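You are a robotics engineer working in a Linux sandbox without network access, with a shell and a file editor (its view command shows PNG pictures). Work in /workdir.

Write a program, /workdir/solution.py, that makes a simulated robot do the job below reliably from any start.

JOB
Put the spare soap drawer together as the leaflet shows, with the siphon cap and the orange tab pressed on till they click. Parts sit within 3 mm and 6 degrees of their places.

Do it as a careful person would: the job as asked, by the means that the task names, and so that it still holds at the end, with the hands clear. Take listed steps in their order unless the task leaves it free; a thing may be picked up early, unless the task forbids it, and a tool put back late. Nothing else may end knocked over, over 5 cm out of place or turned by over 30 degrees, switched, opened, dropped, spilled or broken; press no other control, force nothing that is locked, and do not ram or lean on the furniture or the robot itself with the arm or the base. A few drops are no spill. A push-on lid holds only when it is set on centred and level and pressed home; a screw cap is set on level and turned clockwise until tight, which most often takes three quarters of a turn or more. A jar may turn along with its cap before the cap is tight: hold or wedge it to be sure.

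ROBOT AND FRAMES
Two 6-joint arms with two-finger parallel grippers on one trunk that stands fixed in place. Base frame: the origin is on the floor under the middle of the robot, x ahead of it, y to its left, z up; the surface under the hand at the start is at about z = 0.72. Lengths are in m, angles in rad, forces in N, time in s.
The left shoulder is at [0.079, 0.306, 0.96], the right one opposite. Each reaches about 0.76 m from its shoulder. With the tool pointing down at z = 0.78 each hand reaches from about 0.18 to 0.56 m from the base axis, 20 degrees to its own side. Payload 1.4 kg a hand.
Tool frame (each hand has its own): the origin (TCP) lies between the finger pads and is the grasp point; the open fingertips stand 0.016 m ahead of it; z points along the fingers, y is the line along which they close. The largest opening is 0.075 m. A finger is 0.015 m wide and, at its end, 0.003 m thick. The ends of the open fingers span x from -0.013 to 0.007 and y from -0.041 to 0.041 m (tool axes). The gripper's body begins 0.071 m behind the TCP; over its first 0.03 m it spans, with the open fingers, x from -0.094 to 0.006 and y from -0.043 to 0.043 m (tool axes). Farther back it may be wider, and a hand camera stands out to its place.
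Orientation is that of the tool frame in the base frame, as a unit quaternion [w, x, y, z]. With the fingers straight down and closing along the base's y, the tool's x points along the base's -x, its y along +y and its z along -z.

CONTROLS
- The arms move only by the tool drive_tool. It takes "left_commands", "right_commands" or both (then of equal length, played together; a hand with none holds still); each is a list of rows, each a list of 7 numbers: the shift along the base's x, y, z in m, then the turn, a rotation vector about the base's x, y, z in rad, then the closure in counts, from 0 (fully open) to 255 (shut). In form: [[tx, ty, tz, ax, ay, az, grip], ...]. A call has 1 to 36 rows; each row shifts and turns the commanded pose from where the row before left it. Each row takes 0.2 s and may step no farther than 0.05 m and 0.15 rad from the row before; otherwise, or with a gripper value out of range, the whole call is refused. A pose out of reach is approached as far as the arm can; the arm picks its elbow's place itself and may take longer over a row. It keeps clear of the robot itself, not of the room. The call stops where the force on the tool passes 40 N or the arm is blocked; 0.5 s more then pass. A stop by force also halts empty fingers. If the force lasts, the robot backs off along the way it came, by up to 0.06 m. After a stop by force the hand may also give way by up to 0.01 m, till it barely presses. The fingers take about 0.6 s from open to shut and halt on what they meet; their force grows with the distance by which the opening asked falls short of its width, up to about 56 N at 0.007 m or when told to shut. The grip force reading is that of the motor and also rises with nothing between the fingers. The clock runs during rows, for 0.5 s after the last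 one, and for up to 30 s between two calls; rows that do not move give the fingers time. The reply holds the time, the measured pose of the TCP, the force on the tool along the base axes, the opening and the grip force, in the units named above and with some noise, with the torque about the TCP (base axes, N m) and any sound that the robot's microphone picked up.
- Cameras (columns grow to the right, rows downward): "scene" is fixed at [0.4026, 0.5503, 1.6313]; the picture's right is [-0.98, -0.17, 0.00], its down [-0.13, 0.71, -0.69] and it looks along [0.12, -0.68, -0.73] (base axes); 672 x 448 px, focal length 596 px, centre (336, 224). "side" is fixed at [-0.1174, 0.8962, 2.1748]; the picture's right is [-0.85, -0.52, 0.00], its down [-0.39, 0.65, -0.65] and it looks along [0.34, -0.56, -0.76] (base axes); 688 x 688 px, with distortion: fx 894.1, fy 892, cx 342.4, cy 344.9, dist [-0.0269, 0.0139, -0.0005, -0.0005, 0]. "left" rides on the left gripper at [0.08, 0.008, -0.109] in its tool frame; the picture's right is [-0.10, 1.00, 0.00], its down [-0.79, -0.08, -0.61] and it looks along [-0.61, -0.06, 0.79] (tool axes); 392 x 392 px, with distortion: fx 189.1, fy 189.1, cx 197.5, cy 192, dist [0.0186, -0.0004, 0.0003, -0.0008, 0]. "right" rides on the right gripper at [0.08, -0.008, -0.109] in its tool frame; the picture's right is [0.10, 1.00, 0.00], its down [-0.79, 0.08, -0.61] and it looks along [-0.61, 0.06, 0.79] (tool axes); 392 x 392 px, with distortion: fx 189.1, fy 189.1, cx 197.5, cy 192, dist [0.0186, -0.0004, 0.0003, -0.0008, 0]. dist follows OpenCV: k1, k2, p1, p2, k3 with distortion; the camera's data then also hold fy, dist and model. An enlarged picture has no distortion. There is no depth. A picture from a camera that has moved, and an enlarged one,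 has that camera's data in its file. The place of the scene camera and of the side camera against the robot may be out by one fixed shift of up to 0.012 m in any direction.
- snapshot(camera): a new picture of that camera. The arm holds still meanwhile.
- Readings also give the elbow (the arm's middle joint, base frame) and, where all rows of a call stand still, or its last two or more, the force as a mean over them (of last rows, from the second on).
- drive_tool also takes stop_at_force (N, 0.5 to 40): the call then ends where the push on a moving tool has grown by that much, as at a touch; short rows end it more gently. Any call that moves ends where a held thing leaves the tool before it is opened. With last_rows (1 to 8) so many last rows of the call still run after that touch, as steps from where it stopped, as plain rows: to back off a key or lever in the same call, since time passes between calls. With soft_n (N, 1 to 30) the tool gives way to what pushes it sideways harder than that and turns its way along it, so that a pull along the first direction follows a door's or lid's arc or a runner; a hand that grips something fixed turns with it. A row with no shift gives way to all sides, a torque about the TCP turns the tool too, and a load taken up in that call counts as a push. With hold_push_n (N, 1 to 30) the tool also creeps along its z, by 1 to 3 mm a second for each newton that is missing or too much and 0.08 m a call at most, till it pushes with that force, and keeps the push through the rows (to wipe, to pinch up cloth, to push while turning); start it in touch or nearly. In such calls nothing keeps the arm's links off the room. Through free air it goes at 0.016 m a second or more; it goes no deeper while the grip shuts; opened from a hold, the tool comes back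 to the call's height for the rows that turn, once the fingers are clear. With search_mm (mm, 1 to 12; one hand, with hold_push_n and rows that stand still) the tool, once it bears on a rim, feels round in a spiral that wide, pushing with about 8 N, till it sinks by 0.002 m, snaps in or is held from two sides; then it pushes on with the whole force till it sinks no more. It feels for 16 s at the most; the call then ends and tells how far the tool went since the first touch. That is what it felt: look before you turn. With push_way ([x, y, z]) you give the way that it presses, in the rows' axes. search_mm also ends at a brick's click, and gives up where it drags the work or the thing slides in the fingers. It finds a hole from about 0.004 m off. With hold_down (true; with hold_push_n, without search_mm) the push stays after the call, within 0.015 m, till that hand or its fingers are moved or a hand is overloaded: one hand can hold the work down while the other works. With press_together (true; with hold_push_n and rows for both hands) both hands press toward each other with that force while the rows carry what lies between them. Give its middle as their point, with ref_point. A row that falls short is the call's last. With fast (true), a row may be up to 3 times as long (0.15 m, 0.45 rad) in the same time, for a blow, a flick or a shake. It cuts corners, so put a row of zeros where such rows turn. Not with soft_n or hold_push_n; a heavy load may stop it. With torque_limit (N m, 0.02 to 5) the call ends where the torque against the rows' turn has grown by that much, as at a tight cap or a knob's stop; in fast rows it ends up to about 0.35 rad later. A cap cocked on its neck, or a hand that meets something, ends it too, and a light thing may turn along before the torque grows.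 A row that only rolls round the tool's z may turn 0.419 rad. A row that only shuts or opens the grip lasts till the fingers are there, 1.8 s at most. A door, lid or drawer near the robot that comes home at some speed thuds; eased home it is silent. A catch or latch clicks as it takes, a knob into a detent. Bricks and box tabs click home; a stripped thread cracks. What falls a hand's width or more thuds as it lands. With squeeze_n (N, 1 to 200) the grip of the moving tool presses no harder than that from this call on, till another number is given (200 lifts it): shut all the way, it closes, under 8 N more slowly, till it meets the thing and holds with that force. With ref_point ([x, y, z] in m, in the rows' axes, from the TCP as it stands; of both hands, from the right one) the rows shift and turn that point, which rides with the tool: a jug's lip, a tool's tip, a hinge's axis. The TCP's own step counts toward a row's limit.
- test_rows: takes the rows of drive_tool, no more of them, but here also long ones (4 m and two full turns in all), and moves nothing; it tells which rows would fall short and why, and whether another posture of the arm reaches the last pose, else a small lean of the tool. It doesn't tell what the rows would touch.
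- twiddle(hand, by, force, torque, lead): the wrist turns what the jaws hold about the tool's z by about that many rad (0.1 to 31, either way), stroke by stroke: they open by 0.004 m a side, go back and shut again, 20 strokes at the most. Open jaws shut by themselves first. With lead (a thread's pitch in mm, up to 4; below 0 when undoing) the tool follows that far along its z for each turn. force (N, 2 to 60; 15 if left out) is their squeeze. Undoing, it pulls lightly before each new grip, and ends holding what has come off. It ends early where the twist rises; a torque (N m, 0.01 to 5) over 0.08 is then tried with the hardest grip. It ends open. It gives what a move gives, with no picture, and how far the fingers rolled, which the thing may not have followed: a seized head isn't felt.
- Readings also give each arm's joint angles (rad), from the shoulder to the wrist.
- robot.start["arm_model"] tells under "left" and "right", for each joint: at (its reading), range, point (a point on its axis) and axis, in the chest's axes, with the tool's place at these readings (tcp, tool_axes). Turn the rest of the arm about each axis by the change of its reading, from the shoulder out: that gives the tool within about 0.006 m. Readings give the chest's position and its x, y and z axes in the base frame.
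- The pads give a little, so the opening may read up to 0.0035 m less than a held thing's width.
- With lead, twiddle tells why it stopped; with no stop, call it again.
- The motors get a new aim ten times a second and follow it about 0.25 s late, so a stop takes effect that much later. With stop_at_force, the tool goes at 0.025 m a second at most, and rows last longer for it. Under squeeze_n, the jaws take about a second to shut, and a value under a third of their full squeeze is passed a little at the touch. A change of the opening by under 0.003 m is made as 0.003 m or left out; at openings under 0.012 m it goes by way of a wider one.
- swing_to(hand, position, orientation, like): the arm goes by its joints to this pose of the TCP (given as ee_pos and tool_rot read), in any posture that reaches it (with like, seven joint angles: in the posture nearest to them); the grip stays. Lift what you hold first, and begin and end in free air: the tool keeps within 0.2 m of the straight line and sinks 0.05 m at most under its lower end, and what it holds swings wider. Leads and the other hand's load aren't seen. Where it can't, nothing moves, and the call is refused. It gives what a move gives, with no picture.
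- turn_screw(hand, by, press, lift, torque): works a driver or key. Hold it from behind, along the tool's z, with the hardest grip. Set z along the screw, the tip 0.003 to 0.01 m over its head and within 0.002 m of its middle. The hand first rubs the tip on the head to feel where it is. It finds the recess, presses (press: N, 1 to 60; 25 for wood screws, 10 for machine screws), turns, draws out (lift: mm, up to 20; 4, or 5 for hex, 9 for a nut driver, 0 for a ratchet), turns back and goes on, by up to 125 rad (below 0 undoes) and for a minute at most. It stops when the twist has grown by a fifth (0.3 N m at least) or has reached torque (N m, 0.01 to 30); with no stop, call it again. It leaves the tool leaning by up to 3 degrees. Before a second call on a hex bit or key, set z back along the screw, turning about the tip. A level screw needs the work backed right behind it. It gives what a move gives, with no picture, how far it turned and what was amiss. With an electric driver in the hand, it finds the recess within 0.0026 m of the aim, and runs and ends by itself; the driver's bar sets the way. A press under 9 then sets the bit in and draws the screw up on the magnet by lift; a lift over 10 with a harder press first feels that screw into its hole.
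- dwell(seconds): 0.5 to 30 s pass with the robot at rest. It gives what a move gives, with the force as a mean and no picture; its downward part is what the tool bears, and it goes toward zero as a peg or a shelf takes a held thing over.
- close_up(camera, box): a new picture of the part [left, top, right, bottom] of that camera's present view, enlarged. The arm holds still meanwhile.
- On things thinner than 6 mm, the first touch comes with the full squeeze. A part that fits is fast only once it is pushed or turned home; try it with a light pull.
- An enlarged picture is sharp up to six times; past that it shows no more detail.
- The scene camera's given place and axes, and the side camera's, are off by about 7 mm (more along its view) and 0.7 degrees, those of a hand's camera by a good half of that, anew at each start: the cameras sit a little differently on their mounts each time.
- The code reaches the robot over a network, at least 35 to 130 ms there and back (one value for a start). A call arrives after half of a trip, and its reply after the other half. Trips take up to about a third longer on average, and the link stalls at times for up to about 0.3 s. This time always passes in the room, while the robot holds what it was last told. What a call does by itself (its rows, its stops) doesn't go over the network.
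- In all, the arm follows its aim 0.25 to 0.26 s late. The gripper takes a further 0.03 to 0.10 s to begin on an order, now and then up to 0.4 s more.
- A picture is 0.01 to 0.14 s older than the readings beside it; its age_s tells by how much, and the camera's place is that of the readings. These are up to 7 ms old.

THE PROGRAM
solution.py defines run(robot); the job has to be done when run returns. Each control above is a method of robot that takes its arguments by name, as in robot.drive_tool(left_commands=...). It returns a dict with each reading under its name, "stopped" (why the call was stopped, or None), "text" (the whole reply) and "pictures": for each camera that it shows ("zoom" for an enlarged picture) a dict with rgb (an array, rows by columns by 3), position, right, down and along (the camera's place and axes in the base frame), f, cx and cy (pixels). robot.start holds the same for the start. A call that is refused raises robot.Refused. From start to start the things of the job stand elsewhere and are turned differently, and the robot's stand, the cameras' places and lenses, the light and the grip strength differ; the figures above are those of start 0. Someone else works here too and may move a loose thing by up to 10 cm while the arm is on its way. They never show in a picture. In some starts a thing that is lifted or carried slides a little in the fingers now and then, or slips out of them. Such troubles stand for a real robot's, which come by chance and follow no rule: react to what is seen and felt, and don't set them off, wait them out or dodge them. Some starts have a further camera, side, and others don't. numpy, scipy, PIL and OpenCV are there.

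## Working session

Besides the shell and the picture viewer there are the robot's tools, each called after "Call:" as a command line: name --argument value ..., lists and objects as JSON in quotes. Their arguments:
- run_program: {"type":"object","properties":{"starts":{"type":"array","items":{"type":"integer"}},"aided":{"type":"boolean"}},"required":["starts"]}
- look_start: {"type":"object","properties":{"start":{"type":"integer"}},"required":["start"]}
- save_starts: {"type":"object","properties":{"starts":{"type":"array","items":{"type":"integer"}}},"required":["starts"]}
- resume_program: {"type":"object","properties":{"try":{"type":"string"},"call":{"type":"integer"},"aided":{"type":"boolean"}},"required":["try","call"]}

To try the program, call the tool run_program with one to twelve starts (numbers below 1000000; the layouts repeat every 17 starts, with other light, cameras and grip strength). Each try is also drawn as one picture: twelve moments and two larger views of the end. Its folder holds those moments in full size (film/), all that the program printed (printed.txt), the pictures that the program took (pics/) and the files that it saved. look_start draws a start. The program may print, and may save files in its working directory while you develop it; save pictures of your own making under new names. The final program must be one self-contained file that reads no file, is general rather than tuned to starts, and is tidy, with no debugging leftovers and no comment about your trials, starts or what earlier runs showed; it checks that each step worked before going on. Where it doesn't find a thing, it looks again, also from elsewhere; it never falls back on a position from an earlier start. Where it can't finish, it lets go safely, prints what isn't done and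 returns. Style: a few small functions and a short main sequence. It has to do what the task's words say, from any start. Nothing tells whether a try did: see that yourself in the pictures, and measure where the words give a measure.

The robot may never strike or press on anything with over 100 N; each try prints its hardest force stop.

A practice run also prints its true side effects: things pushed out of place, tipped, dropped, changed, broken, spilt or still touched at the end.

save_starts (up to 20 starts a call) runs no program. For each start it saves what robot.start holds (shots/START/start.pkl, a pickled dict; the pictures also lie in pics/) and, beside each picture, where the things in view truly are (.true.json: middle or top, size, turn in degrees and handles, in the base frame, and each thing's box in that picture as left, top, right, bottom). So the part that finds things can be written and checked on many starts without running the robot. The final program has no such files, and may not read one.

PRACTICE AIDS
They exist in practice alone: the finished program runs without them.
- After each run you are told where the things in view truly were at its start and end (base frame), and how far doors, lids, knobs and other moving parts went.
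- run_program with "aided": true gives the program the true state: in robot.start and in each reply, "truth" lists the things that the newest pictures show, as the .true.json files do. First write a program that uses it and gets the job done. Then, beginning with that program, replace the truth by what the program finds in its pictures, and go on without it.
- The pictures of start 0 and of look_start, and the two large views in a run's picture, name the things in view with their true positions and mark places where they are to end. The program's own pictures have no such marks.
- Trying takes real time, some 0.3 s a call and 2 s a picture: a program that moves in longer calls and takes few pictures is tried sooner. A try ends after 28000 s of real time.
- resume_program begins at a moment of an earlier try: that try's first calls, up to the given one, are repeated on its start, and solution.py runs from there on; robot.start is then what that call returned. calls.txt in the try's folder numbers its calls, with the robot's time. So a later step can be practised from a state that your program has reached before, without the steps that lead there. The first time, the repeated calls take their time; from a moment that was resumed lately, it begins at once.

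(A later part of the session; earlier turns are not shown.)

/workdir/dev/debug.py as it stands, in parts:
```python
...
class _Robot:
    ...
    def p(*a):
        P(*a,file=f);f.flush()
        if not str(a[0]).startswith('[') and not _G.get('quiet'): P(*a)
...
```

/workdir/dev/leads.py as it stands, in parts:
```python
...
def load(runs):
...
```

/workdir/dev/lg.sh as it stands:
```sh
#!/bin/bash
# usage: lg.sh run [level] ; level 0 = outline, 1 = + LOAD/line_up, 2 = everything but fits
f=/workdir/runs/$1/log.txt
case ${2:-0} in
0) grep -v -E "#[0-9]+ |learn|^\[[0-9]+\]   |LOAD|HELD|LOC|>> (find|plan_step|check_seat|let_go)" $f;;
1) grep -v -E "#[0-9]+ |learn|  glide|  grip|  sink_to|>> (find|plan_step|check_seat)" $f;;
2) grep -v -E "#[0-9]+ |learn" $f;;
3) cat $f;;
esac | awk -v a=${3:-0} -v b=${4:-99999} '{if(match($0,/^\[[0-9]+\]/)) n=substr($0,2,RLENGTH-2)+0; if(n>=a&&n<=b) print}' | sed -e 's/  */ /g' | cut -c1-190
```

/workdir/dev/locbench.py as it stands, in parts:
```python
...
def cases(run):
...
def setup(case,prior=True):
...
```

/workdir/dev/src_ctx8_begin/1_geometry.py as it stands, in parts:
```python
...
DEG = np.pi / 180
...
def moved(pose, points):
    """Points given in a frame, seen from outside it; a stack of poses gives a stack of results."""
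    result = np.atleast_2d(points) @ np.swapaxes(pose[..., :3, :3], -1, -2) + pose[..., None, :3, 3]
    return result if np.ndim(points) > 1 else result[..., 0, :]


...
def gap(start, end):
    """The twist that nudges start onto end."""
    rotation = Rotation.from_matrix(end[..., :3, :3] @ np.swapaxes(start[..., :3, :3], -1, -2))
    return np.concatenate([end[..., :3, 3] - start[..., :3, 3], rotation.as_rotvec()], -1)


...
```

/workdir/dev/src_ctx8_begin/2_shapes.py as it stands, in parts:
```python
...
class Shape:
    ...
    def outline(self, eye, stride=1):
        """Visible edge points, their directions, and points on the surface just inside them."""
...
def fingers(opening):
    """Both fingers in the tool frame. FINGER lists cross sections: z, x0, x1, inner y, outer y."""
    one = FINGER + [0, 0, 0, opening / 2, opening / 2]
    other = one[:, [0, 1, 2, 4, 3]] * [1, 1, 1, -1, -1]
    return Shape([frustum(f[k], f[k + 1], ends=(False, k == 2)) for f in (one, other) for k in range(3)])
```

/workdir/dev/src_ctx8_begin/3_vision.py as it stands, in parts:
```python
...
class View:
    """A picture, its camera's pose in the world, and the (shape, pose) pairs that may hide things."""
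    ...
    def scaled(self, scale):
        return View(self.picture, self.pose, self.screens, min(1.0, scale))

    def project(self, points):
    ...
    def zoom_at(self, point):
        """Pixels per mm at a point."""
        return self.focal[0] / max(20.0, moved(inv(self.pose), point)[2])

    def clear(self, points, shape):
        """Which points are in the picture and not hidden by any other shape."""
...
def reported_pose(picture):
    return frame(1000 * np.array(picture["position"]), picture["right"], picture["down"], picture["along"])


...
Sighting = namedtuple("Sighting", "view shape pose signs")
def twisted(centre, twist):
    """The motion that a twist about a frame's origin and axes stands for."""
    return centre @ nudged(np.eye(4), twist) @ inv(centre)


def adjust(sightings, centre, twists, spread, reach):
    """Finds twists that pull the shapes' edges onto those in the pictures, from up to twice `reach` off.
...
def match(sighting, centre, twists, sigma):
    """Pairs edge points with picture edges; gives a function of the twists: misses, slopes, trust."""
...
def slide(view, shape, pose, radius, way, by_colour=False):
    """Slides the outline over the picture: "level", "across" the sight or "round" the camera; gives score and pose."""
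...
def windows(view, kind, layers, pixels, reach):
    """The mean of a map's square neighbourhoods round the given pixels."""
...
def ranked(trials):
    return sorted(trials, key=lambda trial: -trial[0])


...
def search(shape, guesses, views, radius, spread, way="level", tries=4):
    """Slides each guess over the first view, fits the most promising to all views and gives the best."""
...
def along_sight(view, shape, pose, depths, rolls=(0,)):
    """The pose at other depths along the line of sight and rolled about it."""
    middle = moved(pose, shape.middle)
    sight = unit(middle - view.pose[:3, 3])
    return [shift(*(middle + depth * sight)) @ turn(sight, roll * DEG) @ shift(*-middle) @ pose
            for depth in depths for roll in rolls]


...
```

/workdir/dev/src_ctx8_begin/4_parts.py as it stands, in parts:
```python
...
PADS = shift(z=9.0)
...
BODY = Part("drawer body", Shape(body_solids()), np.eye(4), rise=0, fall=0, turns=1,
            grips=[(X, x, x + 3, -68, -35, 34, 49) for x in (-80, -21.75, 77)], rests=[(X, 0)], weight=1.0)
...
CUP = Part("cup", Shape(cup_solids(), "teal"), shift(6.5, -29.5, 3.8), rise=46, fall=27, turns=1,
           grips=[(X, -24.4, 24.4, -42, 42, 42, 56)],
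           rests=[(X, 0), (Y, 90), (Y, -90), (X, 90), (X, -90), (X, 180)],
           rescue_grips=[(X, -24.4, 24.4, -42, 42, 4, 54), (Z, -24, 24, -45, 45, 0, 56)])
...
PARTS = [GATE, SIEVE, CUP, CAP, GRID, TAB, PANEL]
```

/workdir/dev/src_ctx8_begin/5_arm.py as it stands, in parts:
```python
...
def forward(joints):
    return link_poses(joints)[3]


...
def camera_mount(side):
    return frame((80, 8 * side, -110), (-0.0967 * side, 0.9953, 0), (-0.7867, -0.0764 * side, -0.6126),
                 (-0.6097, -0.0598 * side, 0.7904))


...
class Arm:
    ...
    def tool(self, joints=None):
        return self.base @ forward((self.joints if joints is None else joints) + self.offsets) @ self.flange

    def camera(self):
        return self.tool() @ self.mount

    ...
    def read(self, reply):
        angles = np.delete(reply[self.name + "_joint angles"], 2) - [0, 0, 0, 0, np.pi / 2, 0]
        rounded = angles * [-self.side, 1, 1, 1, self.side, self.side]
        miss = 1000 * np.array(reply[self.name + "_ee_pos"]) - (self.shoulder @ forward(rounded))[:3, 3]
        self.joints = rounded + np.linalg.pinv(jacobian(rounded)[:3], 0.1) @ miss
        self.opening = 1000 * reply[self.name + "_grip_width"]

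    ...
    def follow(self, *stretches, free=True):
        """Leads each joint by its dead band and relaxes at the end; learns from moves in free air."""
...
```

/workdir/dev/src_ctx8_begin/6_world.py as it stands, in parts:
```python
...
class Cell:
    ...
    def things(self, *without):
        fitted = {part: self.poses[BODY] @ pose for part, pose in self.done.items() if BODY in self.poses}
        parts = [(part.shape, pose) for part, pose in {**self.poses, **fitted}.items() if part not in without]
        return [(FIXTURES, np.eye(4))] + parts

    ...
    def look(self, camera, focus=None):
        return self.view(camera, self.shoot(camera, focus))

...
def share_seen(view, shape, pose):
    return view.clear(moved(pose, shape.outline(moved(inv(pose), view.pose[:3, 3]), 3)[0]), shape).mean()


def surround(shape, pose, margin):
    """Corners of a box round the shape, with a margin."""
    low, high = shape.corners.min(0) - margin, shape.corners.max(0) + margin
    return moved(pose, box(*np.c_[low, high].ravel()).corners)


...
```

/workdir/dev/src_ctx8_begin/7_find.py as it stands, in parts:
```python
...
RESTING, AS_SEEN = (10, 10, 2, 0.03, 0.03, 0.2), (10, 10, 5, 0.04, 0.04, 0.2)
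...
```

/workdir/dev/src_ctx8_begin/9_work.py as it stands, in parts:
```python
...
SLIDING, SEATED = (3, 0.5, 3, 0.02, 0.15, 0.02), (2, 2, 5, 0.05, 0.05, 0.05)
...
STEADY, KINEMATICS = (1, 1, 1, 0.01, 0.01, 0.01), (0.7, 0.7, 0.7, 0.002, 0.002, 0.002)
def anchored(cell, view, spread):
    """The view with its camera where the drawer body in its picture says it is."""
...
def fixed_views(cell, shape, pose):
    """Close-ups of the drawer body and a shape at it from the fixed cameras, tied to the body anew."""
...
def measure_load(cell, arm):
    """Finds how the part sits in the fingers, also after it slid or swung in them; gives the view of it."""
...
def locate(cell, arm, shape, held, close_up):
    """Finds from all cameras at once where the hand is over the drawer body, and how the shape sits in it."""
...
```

View /workdir/m1.png

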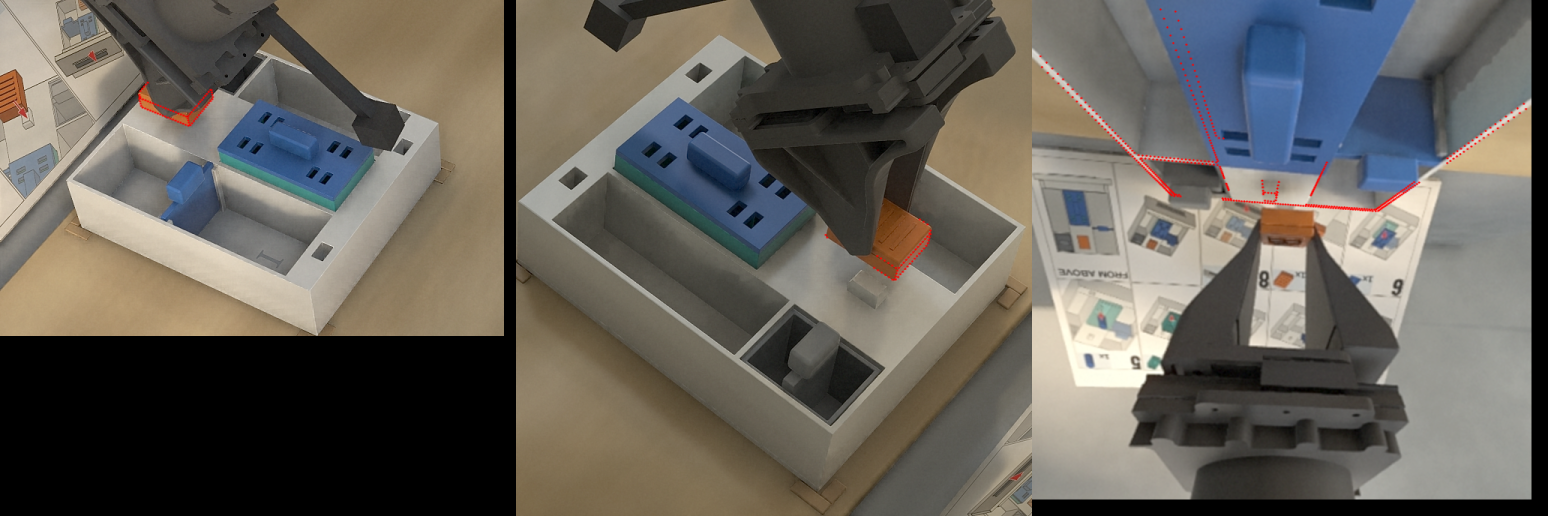

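```bash
cd /workdir && cat > /tmp/t65b.py <<'P'
exec(open('/workdir/dev/locbench.py').read())
for k in cases('032_start65'):
    if k['call']>430:
        c,arm,got=setup(k,False);print(k['call'],arm.part and arm.part.name,arm.joints,arm.offsets/DEG,arm.tool()[:3,3],arm.camera()[:3,3].round())
for r in pickle.load(open('/workdir/runs/032_start65/follow.pkl','rb')):
    if 503<=r['call']<=512: print(r['call'],r['who'],len(r['path']),(r['path'][-1]-r['q'])/DEG)
import re
for f in sorted(glob.glob('/workdir/runs/0[23]*_start*/log.txt')):
    for l in open(f):
        m=re.match(r'\[(\d+)\] learn \w+ \[(.*)\]',l)
        if m and int(m[1])>45 and norm(np.array(m[2].split(),float)[:3])>5.5: print(f[14:-8],' '.join(l.split()))
P
python3 /tmp/t65b.py
```

```text
433 grid [ 0.3   1.04  0.85  0.75 -0.2  -0.25] [-0.5   0.54  0.11  2.6   2.78 -3.13] [  3.79 -34.76 106.84] [  12. -155.  164.]
446 grid [ 0.29  1.05  0.89  0.7  -0.21 -0.25] [-0.5   0.53  0.1   2.61  2.79 -3.12] [  6.18 -32.89  95.03] [  14. -154.  152.]
458 grid [ 0.29  1.04  0.89  0.7  -0.2  -0.26] [-0.5   0.54  0.1   2.61  2.79 -3.12] [  5.14 -32.09  96.66] [  14. -153.  153.]
468 grid [ 0.29  1.05  0.9   0.69 -0.2  -0.26] [-0.5   0.53  0.12  2.6   2.78 -3.12] [  6.22 -33.58  93.21] [  14. -154.  151.]
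475 grid [ 0.29  1.07  0.89  0.69 -0.2  -0.26] [-0.51  0.53  0.13  2.6   2.78 -3.12] [  5.42 -32.96  85.39] [  13. -153.  144.]
508 tab [ 0.27  1.28  0.55  0.55 -0.26 -0.2 ] [-0.5   0.53  0.13  2.6   2.78 -3.12] [ 3.65 52.   94.15] [ 11. -79. 118.]
541 tab [ 0.27  1.15  0.82  0.32 -0.28 -0.18] [-0.5   0.53  0.13  2.6   2.78 -3.12] [ 6.57 55.87 98.51] [ 14. -77. 111.]
547 tab [ 0.27  1.18  0.85  0.24 -0.28 -0.18] [-0.5   0.53  0.11  2.61  2.78 -3.12] [ 5.97 57.35 81.26] [ 13. -76.  92.]
554 tab [ 0.27  1.19  0.85  0.24 -0.28 -0.18] [-0.5   0.53  0.12  2.61  2.77 -3.12] [ 4.4  55.5  69.83] [ 12. -77.  82.]
569 None [0.23 1.18 0.76 0.42 0.11 0.81] [-0.5   0.53  0.12  2.61  2.77 -3.12] [ 8.31 55.95 94.89] [111. -21. 130.]
651 panel [0.05 0.86 1.31 0.8  1.07 1.42] [-0.51  0.68 -0.08  2.67  2.77 -3.11] [  10.87 -118.39  124.05] [ 142. -111.   97.]
686 panel [0.03 0.84 1.38 0.67 1.11 1.41] [-0.49  0.62 -0.11  2.7   2.73 -3.12] [  10.18 -111.3   124.91] [ 140. -103.   92.]
704 panel [0.04 0.84 1.38 0.65 1.11 1.4 ] [-0.49  0.57 -0.15  2.74  2.72 -3.11] [   8.23 -106.07  129.09] [138. -98.  97.]
711 panel [0.04 0.95 1.35 0.6  1.11 1.4 ] [-0.5   0.56 -0.13  2.73  2.73 -3.11] [   8.63 -103.57   85.51] [138. -96.  53.]
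503 glide 12 [ 0.13  0.16 -0.52  0.44  0.01 -0.  ]
505 cross 42 [-0.13 -1.98  2.73 -1.19 -0.21  0.13]
511 cross 24 [-0.22  0.39 -1.53  1.87  0.34 -0.73]
021_start5 [262] learn right [-2. -4.5 -4.5 -0.2 0. 0. ]
025_start1 [554] learn right [3.8 4.3 1.8 0.5 0.3 0.2]
032_start64 [186] learn left [-1.4 -1.8 -5.5 -0. 0.1 0.1]
```

```bash
cd /workdir && cat > dev/heldbench.py <<'P'
exec(open('/workdir/dev/locbench.py').read())
from multiprocessing import Pool
cv2.setNumThreads(1)
def cands(cell,arm,by_colour):
    shape = arm.part.shape
    view = cell.look(arm.name, surround(shape, arm.tool() @ arm.held, 20))
    view.screens=[s for s in view.screens if s[0] is not shape]
    tool, pads, pose = arm.tool(), arm.tool() @ PADS, arm.tool() @ arm.held
    sightings = [Sighting(view, shape, pose, [1])]
    coarse = view.scaled(0.9 / view.zoom_at(pads[:3, 3]))
    starts=[np.zeros(6)]
    for bc in by_colour:
        trials = [slide(coarse, shape, twisted(pads, [0, 0, 0, 0, swing * DEG, 0]) @ pose, 15, "round",bc) for swing in range(-42, 43, 3)]
        starts += [gap(np.eye(4), inv(pads) @ trial @ inv(pose) @ pads) for _, trial in ranked(trials)[:6]]
    out=[]
    for st in starts:
        s=adjust(sightings, pads, st[None], SLIDING, 2.5 if out else 1.5);P=twisted(pads, s.pose[0]) @ pose
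        pts,_,inner=shape.outline(moved(inv(P),view.pose[:3,3]));ok=view.clear(moved(P,pts),shape)
        t=[float(windows(view,shape.colour,0,view.project(moved(P,q[ok])),0).max()) if ok.any() else 0 for q in ((pts+inner)/2,2*pts-inner)]
        out.append(dict(held=inv(tool)@P,score=s.score,count=s.count,tint=t[0],outer=t[1],tw=s.pose[0]))
    return out
def job(run):
    res=[];rng=np.random.default_rng(1)
    for i,k in enumerate(cases(run)):
        if not k['hline'] or i%3: continue
        c,arm,got=setup(k,False)
        if float(k['line'].split()[4])<0.75 or share_seen(View(got[arm.name,True],arm.camera(),c.things()),arm.part.shape,arm.tool()@arm.held)<.5: continue
        true=locate(c,arm,arm.part.shape,arm.held,c.look(arm.name,1))
        for big in (0,1):
            tw=rng.normal(size=6)*([3,0,3,0,12*DEG,0] if big else [.5,0,.5,0,.7*DEG,0])
            arm.held=twisted(PADS,tw)@true
            res.append(dict(run=run,call=k['call'],part=arm.part.name,big=big,true=true,c=cands(c,arm,(False,True))))
    return res
if __name__=='__main__':
    runs=[r.split('/')[-1] for r in sorted(glob.glob('/workdir/runs/03[02]_start*'))]
    with Pool(2) as p: R=sum(p.map(job,runs,1),[])
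    pickle.dump(R,open('/tmp/held.pkl','wb'));print(len(R))
P
export OMP_NUM_THREADS=1 OPENBLAS_NUM_THREADS=1; time python3 dev/heldbench.py
```

```text
264
real	4m13.301s
user	8m13.602s
sys	0m1.497s
```

```bash
cd /workdir && cat > /tmp/ev.py <<'P'
exec(open('/workdir/dev/lib.py').read())
R=pickle.load(open('/tmp/held.pkl','rb'));P={p.name:p for p in PARTS}
def err(r,c):
    sh=P[r['part']].shape;return norm(moved(c['held'],sh.corners)-moved(r['true'],sh.corners),axis=1).max()
def ev(name,idx,key,early=lambda c:c['score']>=0.8):
    o={}
    for r in R:
        C=[r['c'][i] for i in idx]
        b=C[0] if early(C[0]) else max(C,key=lambda c:key(c,c is C[0],r))
        o.setdefault(r['big'],[]).append((err(r,b),r['part']))
    print('%-28s'%name,*['big%d: >2:%d >4:%d %s|'%(b,sum(e>2 for e,_ in v),sum(e>4 for e,_ in v),' '.join(p[:3] for e,p in v if e>4)) for b,v in o.items()])
A,B,AB=range(7),[0,*range(7,13)],range(13)
for n,idx in(('plain',A),('col',B),('both',AB)):
    ev(n+' oracle',idx,lambda c,f,r:-err(r,c),lambda c:False)
    ev(n+' evidence',idx,lambda c,f,r:c['count']*(c['score']-.45))
    ev(n+' lcb',idx,lambda c,f,r:c['score']-1/np.sqrt(c['count']+1))
    ev(n+' lcb+tint',idx,lambda c,f,r:c['score']-1/np.sqrt(c['count']+1)+.5*c['tint'])
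    ev(n+' lcb+tint+prior',idx,lambda c,f,r:c['score']-1/np.sqrt(c['count']+1)+.5*c['tint']-.03*norm(c['tw']/SLIDING))
    ev(n+' lcb+prior',idx,lambda c,f,r:c['score']-1/np.sqrt(c['count']+1)-.03*norm(c['tw']/SLIDING))
    ev(n+' lcb+tint, never early',idx,lambda c,f,r:c['score']-1/np.sqrt(c['count']+1)+.5*c['tint'],lambda c:False)
for p in P: 
    v=[r['c'][0]['tint'] for r in R if r['part']==p and not r['big']];print(p,len(v),np.percentile(v,[0,10,50]))
P
python3 /tmp/ev.py
```

```text
plain oracle                 big0: >2:0 >4:0 | big1: >2:41 >4:33 gat tab cap cap cap cap tab tab gat gat gri cap sie tab cup tab cup cap cap cap cap cap tab cap tab gat tab tab tab tab gat cap tab|
plain evidence               big0: >2:2 >4:0 | big1: >2:45 >4:34 gat tab cap cap cap cap tab tab gat gat gri cap sie tab cup tab cup sie cap cap cap cap cap tab cap tab gat tab tab tab tab gat cap tab|
plain lcb                    big0: >2:2 >4:0 | big1: >2:45 >4:33 gat tab cap cap cap cap tab tab gat gat gri cap sie tab cup tab cup cap cap cap cap cap tab cap tab gat tab tab tab tab gat cap tab|
plain lcb+tint               big0: >2:2 >4:0 | big1: >2:45 >4:33 gat tab cap cap cap cap tab tab gat gat gri cap sie tab cup tab cup cap cap cap cap cap tab cap tab gat tab tab tab tab gat cap tab|
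plain lcb+tint+prior         big0: >2:2 >4:0 | big1: >2:45 >4:33 gat tab cap cap cap cap tab tab gat gat gri cap sie tab cup tab cup cap cap cap cap cap tab cap tab gat tab tab tab tab gat cap tab|
plain lcb+prior              big0: >2:2 >4:0 | big1: >2:45 >4:33 gat tab cap cap cap cap tab tab gat gat gri cap sie tab cup tab cup cap cap cap cap cap tab cap tab gat tab tab tab tab gat cap tab|
plain lcb+tint, never early  big0: >2:2 >4:0 | big1: >2:45 >4:34 gat tab cap cap cap cap tab tab gat gat gat gri cap sie tab cup tab cup cap cap cap cap cap tab cap tab gat tab tab tab tab gat cap tab|
col oracle                   big0: >2:0 >4:0 | big1: >2:42 >4:31 gat tab cup cap cap tab cap tab cap tab tab gat gat cap sie tab cup cup sie cap cap cap cap cap cap tab gat tab tab gat cap|
col evidence                 big0: >2:1 >4:0 | big1: >2:45 >4:33 gat tab cup cap cap tab cap tab cap tab tab gat gat cap sie tab cup tab cup sie sie cap cap cap cap cap cap tab gat tab tab gat cap|
col lcb                      big0: >2:1 >4:0 | big1: >2:46 >4:32 gat tab cup cap cap tab cap tab cap tab tab gat gat cap sie tab cup tab cup sie cap cap cap cap cap cap tab gat tab tab gat cap|
col lcb+tint                 big0: >2:2 >4:0 | big1: >2:47 >4:31 gat tab cup cap cap tab cap tab cap tab tab gat gat cap sie tab cup cup sie cap cap cap cap cap cap tab gat tab tab gat cap|
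col lcb+tint+prior           big0: >2:1 >4:0 | big1: >2:47 >4:31 gat tab cup cap cap tab cap tab cap tab tab gat gat cap sie tab cup cup sie cap cap cap cap cap cap tab gat tab tab gat cap|
col lcb+prior                big0: >2:1 >4:0 | big1: >2:46 >4:32 gat tab cup cap cap tab cap tab cap tab tab gat gat cap sie tab cup tab cup sie cap cap cap cap cap cap tab gat tab tab gat cap|
col lcb+tint, never early    big0: >2:5 >4:0 | big1: >2:46 >4:31 gat tab cup cap cap tab cap tab cap tab tab gat gat cap sie tab cup cup sie cap cap cap cap cap cap tab gat tab tab gat cap|
both oracle                  big0: >2:0 >4:0 | big1: >2:37 >4:26 gat tab cap cap cap cap tab gat gat cap sie tab cup cup cap cap cap cap cap cap tab gat tab tab gat cap|
both evidence                big0: >2:1 >4:0 | big1: >2:42 >4:28 gat tab cap cap cap cap tab gat gat cap sie tab cup tab cup sie cap cap cap cap cap cap tab gat tab tab gat cap|
both lcb                     big0: >2:1 >4:0 | big1: >2:43 >4:27 gat tab cap cap cap cap tab gat gat cap sie tab cup tab cup cap cap cap cap cap cap tab gat tab tab gat cap|
both lcb+tint                big0: >2:2 >4:0 | big1: >2:43 >4:26 gat tab cap cap cap cap tab gat gat cap sie tab cup cup cap cap cap cap cap cap tab gat tab tab gat cap|
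both lcb+tint+prior          big0: >2:1 >4:0 | big1: >2:43 >4:26 gat tab cap cap cap cap tab gat gat cap sie tab cup cup cap cap cap cap cap cap tab gat tab tab gat cap|
both lcb+prior               big0: >2:1 >4:0 | big1: >2:43 >4:27 gat tab cap cap cap cap tab gat gat cap sie tab cup tab cup cap cap cap cap cap cap tab gat tab tab gat cap|
both lcb+tint, never early   big0: >2:5 >4:0 | big1: >2:43 >4:27 gat tab cap cap cap cap tab gat gat gat cap sie tab cup cup cap cap cap cap cap cap tab gat tab tab gat cap|
gate 25 [0.75 0.83 0.89]
sieve 19 [0.77 0.82 0.87]
cup 21 [0.63 0.97 0.98]
cap 18 [0.53 0.73 0.87]
grid 19 [0.59 0.7  0.8 ]
tab 15 [0.34 0.48 0.69]
panel 15 [0.66 0.68 0.79]
```

```bash
cd /workdir && cat > dev/locbench2.py <<'P'
exec(open('/workdir/dev/locbench.py').read())
from multiprocessing import Pool
cv2.setNumThreads(1)
def cands(cell, arm, shape, held, close_up):
    tool, pads, pose = arm.tool(), arm.tool() @ PADS, arm.tool() @ held
    whole, fixed = cell.look(arm.name), fixed_views(cell, shape, pose)
    body = cell.poses[BODY]
    scenery = [(BODY.shape, body)] + [(part.shape, body @ lie) for part, lie in cell.done.items() if part is CUP]
    sightings = ([Sighting(view, *thing, [-1, 0]) for view in (whole, close_up) for thing in scenery]
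                 + [Sighting(close_up, shape, pose, [0, 1])] + [Sighting(view, shape, pose, [1, 1]) for view in fixed])
    tw=lambda m:gap(np.eye(4), inv(pads) @ m @ pads);z=np.zeros(6)
    hand=tw(anchored(cell, whole, AS_SEEN).pose @ inv(whole.pose))
    l1=tw(search(shape, [pose], fixed, 10, STEADY, "across").pose @ inv(pose)) if fixed else z
    l2=tw(search(shape, along_sight(fixed[0],shape,pose,(-8,-4,0,4,8)), fixed, 12, (3,3,3,.1,.1,.1), "across").pose @ inv(pose)) if fixed else z
    D=[tw(p@inv(pose))*[1,0,1,0,0,0] for p in along_sight(close_up,shape,pose,(-7.5,-5,-2.5,2.5,5,7.5))]
    S=[(z,z,STEADY),(hand,z,STEADY),(l1,z,STEADY),(z,z,SLIDING),(hand,z,SLIDING),(l2*[1,1,1,0,0,0],z,SLIDING),(z,l2*[1,0,1,0,1,0],SLIDING)]+[(z,d,SLIDING) for d in D]
    out=[]
    for a,b,sp in S:
        s=adjust(sightings,pads,np.array([a,b]),(KINEMATICS,sp),1.2)
        out.append(dict(world=twisted(pads,s.pose[0])@twisted(pads,s.pose[1])@pose,score=s.score,count=s.count,tw=s.pose,nf=len(fixed)))
    return out
def job(run):
    res=[];rng=np.random.default_rng(1)
    for i,k in enumerate(cases(run)):
        if not k['hline'] or i%3: continue
        c,arm,got=setup(k,False)
        if float(k['line'].split()[4])<0.72: continue
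        true=locate(c,arm,arm.part.shape,arm.held,c.look(arm.name,1));world=arm.tool()@true
        for big in (0,1):
            c,arm,got=setup(k,False)
            tw=rng.normal(size=6)*([3,0,3,0,8*DEG,0] if big else [.5,0,.5,0,.7*DEG,0])
            arm.held=twisted(PADS,tw)@true
            try: cu=measure_load(c,arm)
            except Trouble: print('trouble',run,k['call'],arm.part.name);continue
            res.append(dict(run=run,call=k['call'],part=arm.part.name,big=big,true=world,c=cands(c,arm,arm.part.shape,arm.held,cu)))
    return res
if __name__=='__main__':
    runs=[r.split('/')[-1] for r in sorted(glob.glob('/workdir/runs/03[02]_start*'))][5:]
    with Pool(2) as p: R=sum(p.map(job,runs,1),[])
    pickle.dump(R,open('/tmp/loc.pkl','wb'));print(len(R))
P
export OMP_NUM_THREADS=1 OPENBLAS_NUM_THREADS=1; time python3 dev/locbench2.py
```

```text
Still running in the background as job /tmp/bash_jobs.1000/5beb07f27891 (pid 32465).
```

```bash
cd /workdir && dev/lg.sh 032_start63 1 60 260 | cut -c1-150 | head -70
```

```text
[62] << find sieve [-323.65 -202.72 32.03] err [-0.56 0.65 1.03] 180.4
[62] << plan_step left tilt 33 w 12.0 cost 1.5 None q [-0.2 0.18 2.61 -0.25 0.1 0.19]
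[62] >> take
[76] HELD f40 0.93 0.93 [ 0.2 0.1 -0.5 -0.4 0.3 0.3] open 11.3
[76] >> seat left
[80] HELD f41 0.73/0.63/0.72 0.93 [ 1.9 0. 3. 0.4 -3.7 -0.1] open 11.3
[83] LOC f48 0.63/0.87/0.87 0.87 [ 1.5 -1. 0.6 0. 0.2 -0.1 0.2 0.1 -0.3 -0.1 0.2 -0. ]
[83] LOAD gate vs entry [ 1.1 2.1 21.5 0.6 -3.4 0.2]
[96] line_up calls 12 miss 0.91 h 4.8 q [-0.31 1.09 0.72 1.09 -0.53 -1.17]
[97] HELD f49 0.61/0.60/0.94 0.94 [ 2.8 -0.1 4.9 0.2 -3.5 -0.1] open 11.3
[100] LOC f55 0.88/0.88/0.88 0.88 [ 0.8 0.4 -0.4 -0. 0. -0.1 0.1 0. 0.1 -0.1 0.2 -0.1]
[100] LOAD gate vs entry [ 2.7 0.9 -1.1 0. -3.5 0.3]
[106] line_up calls 5 miss 0.43 h 4.4 q [-0.33 1.11 0.64 1.15 -0.47 -1.16]
[107] HELD f56 0.94 0.94 [-0.3 -0.1 0.7 0.1 0.1 0.1] open 11.3
[110] LOC f63 0.62/0.69/0.69 0.69 [-1.9 1.1 -1.3 -0.2 0. 0.2 0.3 0. -0.9 -0.2 -0.1 -0. ]
[110] LOAD gate vs entry [ 1.6 3.1 6.6 1. -0.6 0.1]
[111] line_up calls 1 miss 0.23 h 4.7 q [-0.33 1.12 0.63 1.16 -0.47 -1.16]
[112] HELD f64 0.93 0.93 [-0.3 -0. 0.8 0.1 0.1 0. ] open 11.3
[114] CATCHUP [-1.16 -0.31 -2.66] [-0.02 -0.01 0.47 0.02 -0.01 0. ]
[116] LOC f70 0.52/0.81/0.61 0.81 [ 1.4 -1.5 1.4 0.2 0. -0. -0.7 -0.1 1.1 0. -0.5 -0. ]
[116] LOAD gate vs entry [ 2.1 -0.6 1.6 0.1 -0.8 -0. ]
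[119] line_up calls 3 miss 0.73 h 7.3 q [-0.33 1.13 0.61 1.18 -0.46 -1.16]
[120] HELD f71 0.94 0.94 [ 0.6 0. -0.8 -0.1 0.7 0.1] open 11.3
[123] LOC f78 0.51/0.87/0.87 0.87 [ 2.8 -2. 1.5 0.3 0.1 -0.3 0.5 0.1 -0.8 -0. -0. -0.1]
[123] LOAD gate vs entry [-2.5 0.3 5.8 0.5 0.4 0.2]
[134] line_up calls 11 miss 0.66 h 5.1 q [-0.33 1.13 0.6 1.17 -0.48 -1.16]
[135] HELD f79 0.93 0.93 [ 0.7 -0.1 2.1 0.1 -1.5 0. ] open 11.0
[138] LOC f85 0.65/0.70/0.70 0.70 [-0.9 0.5 -0.5 -0.1 0. 0. 0.3 0. -0.4 -0.1 0. -0. ]
[138] LOAD gate vs entry [ 3.2 2.2 3.8 0.6 -2. -0. ]
[145] line_up calls 7 miss 1.16 h 5.6 q [-0.34 1.16 0.53 1.22 -0.45 -1.16]
[146] HELD f86 0.94 0.94 [ 0.2 -0. 1.4 0.1 -0.5 0.1] open 11.0
[149] LOC f93 0.45/0.68/0.69 0.69 [ 3. -3.4 0.7 -0. -0. -0.2 0.5 -0.1 1.6 0.5 0. -0.1]
[149] LOAD gate vs entry [ 0.6 -1.8 0.6 0.2 -0.9 -0.3]
Trying again: the gate has swung in the fingers.
[149] ADV gate t=610
[149] >> set_down left
[154] HELD f101 0.94 0.94 [-0.7 0. -1.3 -0.5 0.2 0.2] open 11.0
[159] >> let_go left
Trying again: the gate is not where it was.
[162] ADV gate t=669
[185] << find gate [-176.07 -135.21 5.01] err [-0.77 -0.2 1.01] -0.0
[185] << plan_step left tilt 1 w 26.0 cost 15.4 [ -94.38 -167.92 1.68] q [-0.25 0.66 1.92 0.51 -0.05 -0.25]
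[185] >> take
[204] HELD f152 0.39/0.37/0.41 0.41 [ -3.2 0.1 -1.9 -0. -11.2 0. ] open 27.5
Trying again: the gate is not to be seen in the hand.
[204] ADV gate t=786
[204] >> set_down left
[209] HELD f158 0.42/0.32/0.35 0.42 [ 0.4 -0.2 -0.1 -0. -0.7 0.2] open 27.5
[214] >> let_go left
Trying again: the gate is not where it was.
[217] ADV gate t=836
[235] << find gate [-156.65 -40.82 4.83] err [-0.3 0.05 0.83] 0.1
[235] << plan_step left tilt 8 w 26.0 cost 9.6 [-158.86 -111.87 1.68] q [-0.34 0.89 1.47 0.76 -0.18 -1.72]
[235] >> take
[248] HELD f181 0.89 0.89 [ 0.4 0. -0.5 0.5 0. -1.4] open 25.2
[248] >> set_down left
[254] HELD f190 0.86 0.86 [-0. 0. -0.1 0.2 -0.1 -0. ] open 25.2
[259] >> let_go left
```

```bash
cd /workdir && cat /tmp/bash_jobs.1000/5beb07f27891/stdout; cat > /tmp/ev2.py <<'P'
exec(open('/workdir/dev/lib.py').read())
R=pickle.load(open('/tmp/loc.pkl','rb'));P={p.name:p for p in PARTS}
def err(r,c):
    sh=P[r['part']].shape;return norm(moved(c['world'],sh.corners)-moved(r['true'],sh.corners),axis=1).max()
def ev(name,idx,key):
    o={}
    for r in R:
        b=max([r['c'][i] for i in idx],key=lambda c:key(c,r))
        o.setdefault(r['big'],[]).append((err(r,b),r['part'][:3]+str(b['nf'])))
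    print('%-18s'%name,*['big%d/%d: >1:%d >2:%d >4:%d %s|'%(b,len(v),sum(e>1 for e,_ in v),sum(e>2 for e,_ in v),sum(e>4 for e,_ in v),' '.join(p for e,p in v if e>2+2*b)) for b,v in o.items()])
for n,idx in(('old',range(3)),('sl2',[3,4]),('sl3',[3,4,5]),('sl4',range(3,7)),('depth',[3,4,*range(7,13)]),('sl3+d2',[3,4,5,8,11]),('sl4+d2',[3,4,5,6,8,11]),('slall',range(3,13)),('all',range(13))):
    ev(n+' oracle',idx,lambda c,r:-err(r,c))
    ev(n+' evid',idx,lambda c,r:c['count']*(c['score']-.45))
    ev(n+' score',idx,lambda c,r:c['score'])
P
python3 /tmp/ev2.py
```

```text
244
old oracle         big0/122: >1:4 >2:1 >4:0 sie0| big1/122: >1:41 >2:33 >4:19 gat1 cap0 tab1 tab1 pan1 tab1 pan1 cap2 cap2 tab2 tab2 cap1 cap0 cap0 cap0 cap0 tab2 cap2 tab2|
old evid           big0/122: >1:4 >2:1 >4:0 sie0| big1/122: >1:41 >2:33 >4:21 gat1 cap0 tab1 tab1 pan1 tab1 pan1 cap2 cap2 cap2 tab2 tab2 cup1 cap1 cap0 cap0 cap0 cap0 tab2 cap2 tab2|
old score          big0/122: >1:4 >2:1 >4:0 sie0| big1/122: >1:41 >2:33 >4:21 gat1 cap0 tab1 tab1 pan1 tab1 pan1 cap2 cap2 cap2 tab2 tab2 cup1 cap1 cap0 cap0 cap0 cap0 tab2 cap2 tab2|
sl2 oracle         big0/122: >1:11 >2:3 >4:0 sie0 sie1 sie1| big1/122: >1:31 >2:20 >4:16 cap0 tab1 tab1 pan1 tab1 pan1 cap2 cap2 tab2 tab2 cup1 cap0 cap0 cap0 cap2 tab2|
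sl2 evid           big0/122: >1:12 >2:3 >4:0 sie0 sie1 sie1| big1/122: >1:33 >2:20 >4:17 cap0 tab1 tab1 pan1 tab1 pan1 cap2 cap2 tab2 tab2 cup1 cap1 cap0 cap0 cap0 cap2 tab2|
sl2 score          big0/122: >1:12 >2:3 >4:0 sie0 sie1 sie1| big1/122: >1:32 >2:20 >4:17 cap0 tab1 tab1 pan1 tab1 pan1 cap2 cap2 tab2 tab2 cup1 cap1 cap0 cap0 cap0 cap2 tab2|
sl3 oracle         big0/122: >1:9 >2:2 >4:0 sie0 sie1| big1/122: >1:25 >2:16 >4:11 cap0 tab1 tab1 pan1 cap2 tab2 tab2 cap0 cap0 cap0 cap2|
sl3 evid           big0/122: >1:11 >2:2 >4:0 sie0 sie1| big1/122: >1:30 >2:19 >4:16 cap0 tab1 tab1 pan1 tab1 pan1 cap2 cap2 tab2 tab2 cup1 cap1 cap0 cap0 cap0 cap2|
sl3 score          big0/122: >1:10 >2:2 >4:0 sie0 sie1| big1/122: >1:29 >2:19 >4:16 cap0 tab1 tab1 pan1 tab1 pan1 cap2 cap2 tab2 tab2 cup1 cap1 cap0 cap0 cap0 cap2|
sl4 oracle         big0/122: >1:9 >2:2 >4:0 sie0 sie1| big1/122: >1:22 >2:12 >4:5 cap0 cap2 cap0 cap0 cap0|
sl4 evid           big0/122: >1:14 >2:5 >4:0 sie0 pan1 tab2 tab2 sie1| big1/122: >1:26 >2:15 >4:9 cap0 tab1 pan1 cap2 cup1 cap1 cap0 cap0 cap0|
sl4 score          big0/122: >1:12 >2:3 >4:0 sie0 tab2 sie1| big1/122: >1:25 >2:14 >4:10 cap0 tab1 tab1 pan1 cap2 cup1 cap1 cap0 cap0 cap0|
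depth oracle       big0/122: >1:9 >2:0 >4:0 | big1/122: >1:27 >2:18 >4:9 cap0 tab1 tab1 pan1 tab1 tab2 tab2 cap0 cap0|
depth evid         big0/122: >1:12 >2:2 >4:0 sie0 sie1| big1/122: >1:32 >2:21 >4:10 cap0 tab1 tab1 pan1 tab1 tab2 tab2 cup1 cap0 cap0|
depth score        big0/122: >1:13 >2:2 >4:0 sie0 sie1| big1/122: >1:30 >2:19 >4:11 cap0 tab1 tab1 pan1 tab1 tab2 tab2 cup1 cap0 cap0 tab2|
sl3+d2 oracle      big0/122: >1:9 >2:0 >4:0 | big1/122: >1:25 >2:16 >4:7 cap0 tab1 tab1 tab2 tab2 cap0 cap0|
sl3+d2 evid        big0/122: >1:11 >2:1 >4:0 sie1| big1/122: >1:29 >2:18 >4:11 cap0 tab1 tab1 pan1 tab1 tab2 tab2 cup1 cap1 cap0 cap0|
sl3+d2 score       big0/122: >1:12 >2:1 >4:0 sie1| big1/122: >1:28 >2:18 >4:11 cap0 tab1 tab1 pan1 tab1 tab2 tab2 cup1 cap1 cap0 cap0|
sl4+d2 oracle      big0/122: >1:9 >2:0 >4:0 | big1/122: >1:22 >2:12 >4:3 cap0 cap0 cap0|
sl4+d2 evid        big0/122: >1:14 >2:4 >4:0 pan1 tab2 tab2 sie1| big1/122: >1:27 >2:16 >4:8 cap0 tab1 tab1 pan1 cup1 cap1 cap0 cap0|
sl4+d2 score       big0/122: >1:13 >2:2 >4:0 tab2 sie1| big1/122: >1:25 >2:14 >4:8 cap0 tab1 tab1 pan1 cup1 cap1 cap0 cap0|
slall oracle       big0/122: >1:8 >2:0 >4:0 | big1/122: >1:20 >2:11 >4:3 cap0 cap0 cap0|
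slall evid         big0/122: >1:14 >2:5 >4:0 sie0 pan1 tab2 tab2 sie1| big1/122: >1:28 >2:17 >4:7 cap0 tab1 tab1 pan1 cup1 cap0 cap0|
slall score        big0/122: >1:13 >2:3 >4:0 sie0 tab2 sie1| big1/122: >1:25 >2:14 >4:7 cap0 tab1 tab1 pan1 cup1 cap0 cap0|
all oracle         big0/122: >1:2 >2:0 >4:0 | big1/122: >1:18 >2:11 >4:3 cap0 cap0 cap0|
all evid           big0/122: >1:12 >2:3 >4:0 sie0 pan1 tab2| big1/122: >1:28 >2:17 >4:7 cap0 tab1 tab1 pan1 cup1 cap0 cap0|
all score          big0/122: >1:11 >2:2 >4:0 sie0 tab2| big1/122: >1:25 >2:14 >4:7 cap0 tab1 tab1 pan1 cup1 cap0 cap0|
```

```bash
cd /workdir && cat > /tmp/sl.py <<'P'
exec(open('/workdir/dev/locbench.py').read())
for run in [r.split('/')[-1] for r in sorted(glob.glob('/workdir/runs/03[02]_start*')+glob.glob('/workdir/runs/025_start*'))]:
    for k in cases(run):
        if k['hline'] and (norm(k['tw'][:3])>2 or abs(k['tw'][4])>3*DEG):
            a=k['s']['state']['arms'][k['s']['arm']=='right'];T=a['base']@forward(a['joints']+a['offsets'])
            print(run[:3],run[9:],k['call'],a['part'],k['hline'].split()[3],k['hline'].split()[4],'tool',k['tw'][[0,2]],'sw %.0f'%(k['tw'][4]/DEG),'world',(T[:3,:3]@k['tw'][:3]).round(1),'loc',k['line'].split()[4])
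P
python3 /tmp/sl.py | sed 's/  */ /g'
```

```text
025 1 265 sieve 0.74/0.73/0.72 0.73 tool [5.5 4.2] sw -3 world [ 0.1 0.1 -6.9] loc 0.68
025 1 275 sieve 0.60/0.52/0.51 0.74 tool [-5.5 -4.2] sw 4 world [-0.2 0.2 6.9] loc 0.80
025 1 286 sieve 0.72/0.67/0.68 0.69 tool [7.4 1.1] sw -2 world [-0.4 -3.5 -6.6] loc 0.64
025 1 291 sieve 0.62/0.53/0.54 0.72 tool [-8.7 -2.1] sw 11 world [0.2 3.5 8.2] loc 0.65
025 1 299 sieve 0.61/0.75/0.75 0.75 tool [2.7 0.5] sw -8 world [ 0.2 -0.8 -2.6] loc 0.75
025 1 306 sieve 0.78/0.70/0.69 0.70 tool [5.7 3.4] sw -1 world [-0.1 -0.6 -6.6] loc 0.67
025 1 311 sieve 0.64/0.64/0.52 0.74 tool [-5.6 -3.5] sw 2 world [0.1 0.6 6.6] loc 0.78
025 1 334 sieve 0.63/0.69/0.47 0.69 tool [ 1.9 -1.9] sw 1 world [-0.4 -2.7 -0.4] loc 0.69
025 1 448 cup 0.48/0.83/0.83 0.83 tool [2.7 3.2] sw -1 world [ 0.2 0. -4.2] loc 0.85
025 25 437 cap 0.77/0.77/0.77 0.77 tool [-0.8 2.6] sw -8 world [-2.7 0. -0.4] loc 0.80
025 9 554 tab 0.74/0.64/0.74 0.74 tool [-3.7 -2.7] sw 10 world [-0.1 0.9 4.5] loc 0.70
030 20 66 gate 0.70/0.95/0.75 0.95 tool [2.3 3.3] sw -3 world [-0.3 -0. -4. ] loc 0.80
030 23 350 tab 0.89 0.89 tool [0.1 1.4] sw -4 world [-0.1 0.6 -1.3] loc 0.82
030 29 89 gate 0.69/0.59/0.92 0.92 tool [1.3 2.5] sw -3 world [ 0.2 -0.1 -2.8] loc 0.74
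030 29 101 gate 0.64/0.77/0.78 0.87 tool [1.8 3.8] sw -2 world [ 0.3 0. -4.2] loc 0.75
030 29 116 gate 0.92 0.92 tool [-0.1 1. ] sw 4 world [ 0.5 -0.1 -0.8] loc 0.74
030 30 178 sieve 0.78/0.78/0.78 0.78 tool [-0.5 0.2] sw -4 world [-0. 0.5 0.3] loc 0.81
030 30 285 cup 0.50/0.70/0.77 0.86 tool [2.6 4.1] sw 1 world [ 0. 1.8 -4.5] loc 0.84
030 30 489 tab 0.92 0.92 tool [0.8 0.3] sw 4 world [-0. -0.3 -0.8] loc 0.84
030 30 561 panel 0.32/0.76/0.28 0.76 tool [7.6 2.2] sw -0 world [-0.3 -0. -7.9] loc 0.74
030 33 70 gate 0.89 0.89 tool [1. 0.9] sw -3 world [-0.3 0.1 -1.3] loc 0.75
030 33 83 gate 0.85 0.85 tool [1. 2.5] sw -2 world [ 0.6 -0.1 -2.6] loc 0.70
030 33 197 cup 0.51/0.85/0.79 0.85 tool [2. 4.2] sw -2 world [ 0.1 0.4 -4.6] loc 0.79
032 52 331 cup 0.50/0.90/0.90 0.90 tool [2.5 2.6] sw -0 world [-0. -0.1 -3.6] loc 0.87
032 52 516 tab 0.75/0.49/0.52 0.64 tool [-3.9 -3.9] sw -20 world [ 0.1 -0.9 5.4] loc 0.63
032 55 79 gate 0.91 0.91 tool [1.4 2. ] sw -2 world [-0.3 -0.1 -2.4] loc 0.80
032 55 431 tab 0.68/0.69/0.55 0.78 tool [-0.6 -0.1] sw -4 world [0. 0.4 0.4] loc 0.78
032 56 81 gate 0.53/0.91/0.91 0.91 tool [4.7 2. ] sw -0 world [ 0. 0.1 -5.1] loc 0.73
032 58 396 cap 0.85 0.85 tool [0.5 0.1] sw 3 world [-0.3 -0. -0.4] loc 0.79
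032 59 115 gate 0.89 0.89 tool [2.2 1.1] sw -1 world [-0. -0.4 -2.4] loc 0.79
032 59 222 sieve 0.65/0.64/0.68 0.68 tool [-1.6 1.7] sw 0 world [-0.2 2.3 -0.1] loc 0.78
032 59 430 grid 0.62/0.88/0.88 0.88 tool [1.2 1.9] sw -2 world [-0. -0.2 -2.2] loc 0.78
032 63 80 gate 0.73/0.63/0.72 0.93 tool [1.9 3. ] sw -4 world [ 0.1 0. -3.6] loc 0.87
032 63 97 gate 0.61/0.60/0.94 0.94 tool [2.8 4.9] sw -4 world [ 0. -0.1 -5.6] loc 0.88
032 63 135 gate 0.93 0.93 tool [0.7 2.1] sw -2 world [ 0.3 -0.1 -2.2] loc 0.70
032 63 808 panel 0.90 0.90 tool [-0.2 5. ] sw 0 world [ 0.7 0.2 -5. ] loc 0.82
032 65 178 sieve 0.40/0.75/0.75 0.75 tool [2.1 2.6] sw -1 world [ 0. 0.5 -3.3] loc 0.76
032 66 376 tab 0.75/0.80/0.57 0.80 tool [0.7 1.5] sw 5 world [-0.1 0.3 -1.6] loc 0.76
```

```bash
cd /workdir && cat > /tmp/t56.py <<'P'
__name__='x';exec(open('/workdir/dev/locbench2.py').read())
ims=[]
for run,call in(('032_start56',543),('032_start56',549),('032_start63',107),('032_start63',146)):
    c,arm,got=setup(one(run,call),False);shape=arm.part.shape;pose=arm.tool()@arm.held
    print(run,call,[(k,p.get('age_s'),g_(arm.shoulder@forward(arm.joints)@camera_mount(arm.side),reported_pose(p))[:3] if k[0]==arm.name else '') for k,p in got.items()])
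    C=cands(c,arm,shape,arm.held,c.look(arm.name,1))
    for k in C[:7]: print('   %.2f'%k['score'],k['count'],np.round(k['tw']*np.repeat([1,1/DEG],3),1).ravel(),g_(pose,k['world'])[:3])
    fixed=fixed_views(c,shape,pose)
    for v in [c.look(arm.name,1),c.look(arm.name)]:
        s=search(BODY.shape,[c.poses[BODY]],[v],8,(3,3,3,.005,.005,.005),'across');print('  body',s.score,g_(pose,c.poses[BODY]@inv(s.pose)@pose))
    for v in fixed:
        f=fingers(round(arm.opening));s=search(f,[arm.tool()],[v],8,STEADY,'across');s2=search(shape,[pose],[v],8,STEADY,'across');print('  fingers %.2f'%s.score,g_(arm.tool(),s.pose)[:3],'part %.2f'%s2.score,g_(pose,s2.pose)[:3])
P
python3 /tmp/t56.py | sed 's/  */ /g'
```

```text
Traceback (most recent call last):
  File "/tmp/t56.py", line 1, in <module>
    __name__='x';exec(open('/workdir/dev/locbench2.py').read())
                 ~~~~^^^^^^^^^^^^^^^^^^^^^^^^^^^^^^^^^^^^^^^^^^
  File "<string>", line 1, in <module>
  File "<string>", line 1, in <module>
  File "<string>", line 2, in <module>
  File "/workdir/src/4_parts.py", line 32, in <module>
    @dataclass(eq=False)
     ~~~~~~~~~^^^^^^^^^^
AttributeError: 'NoneType' object has no attribute '__dict__'. Did you mean: '__dir__'?
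```

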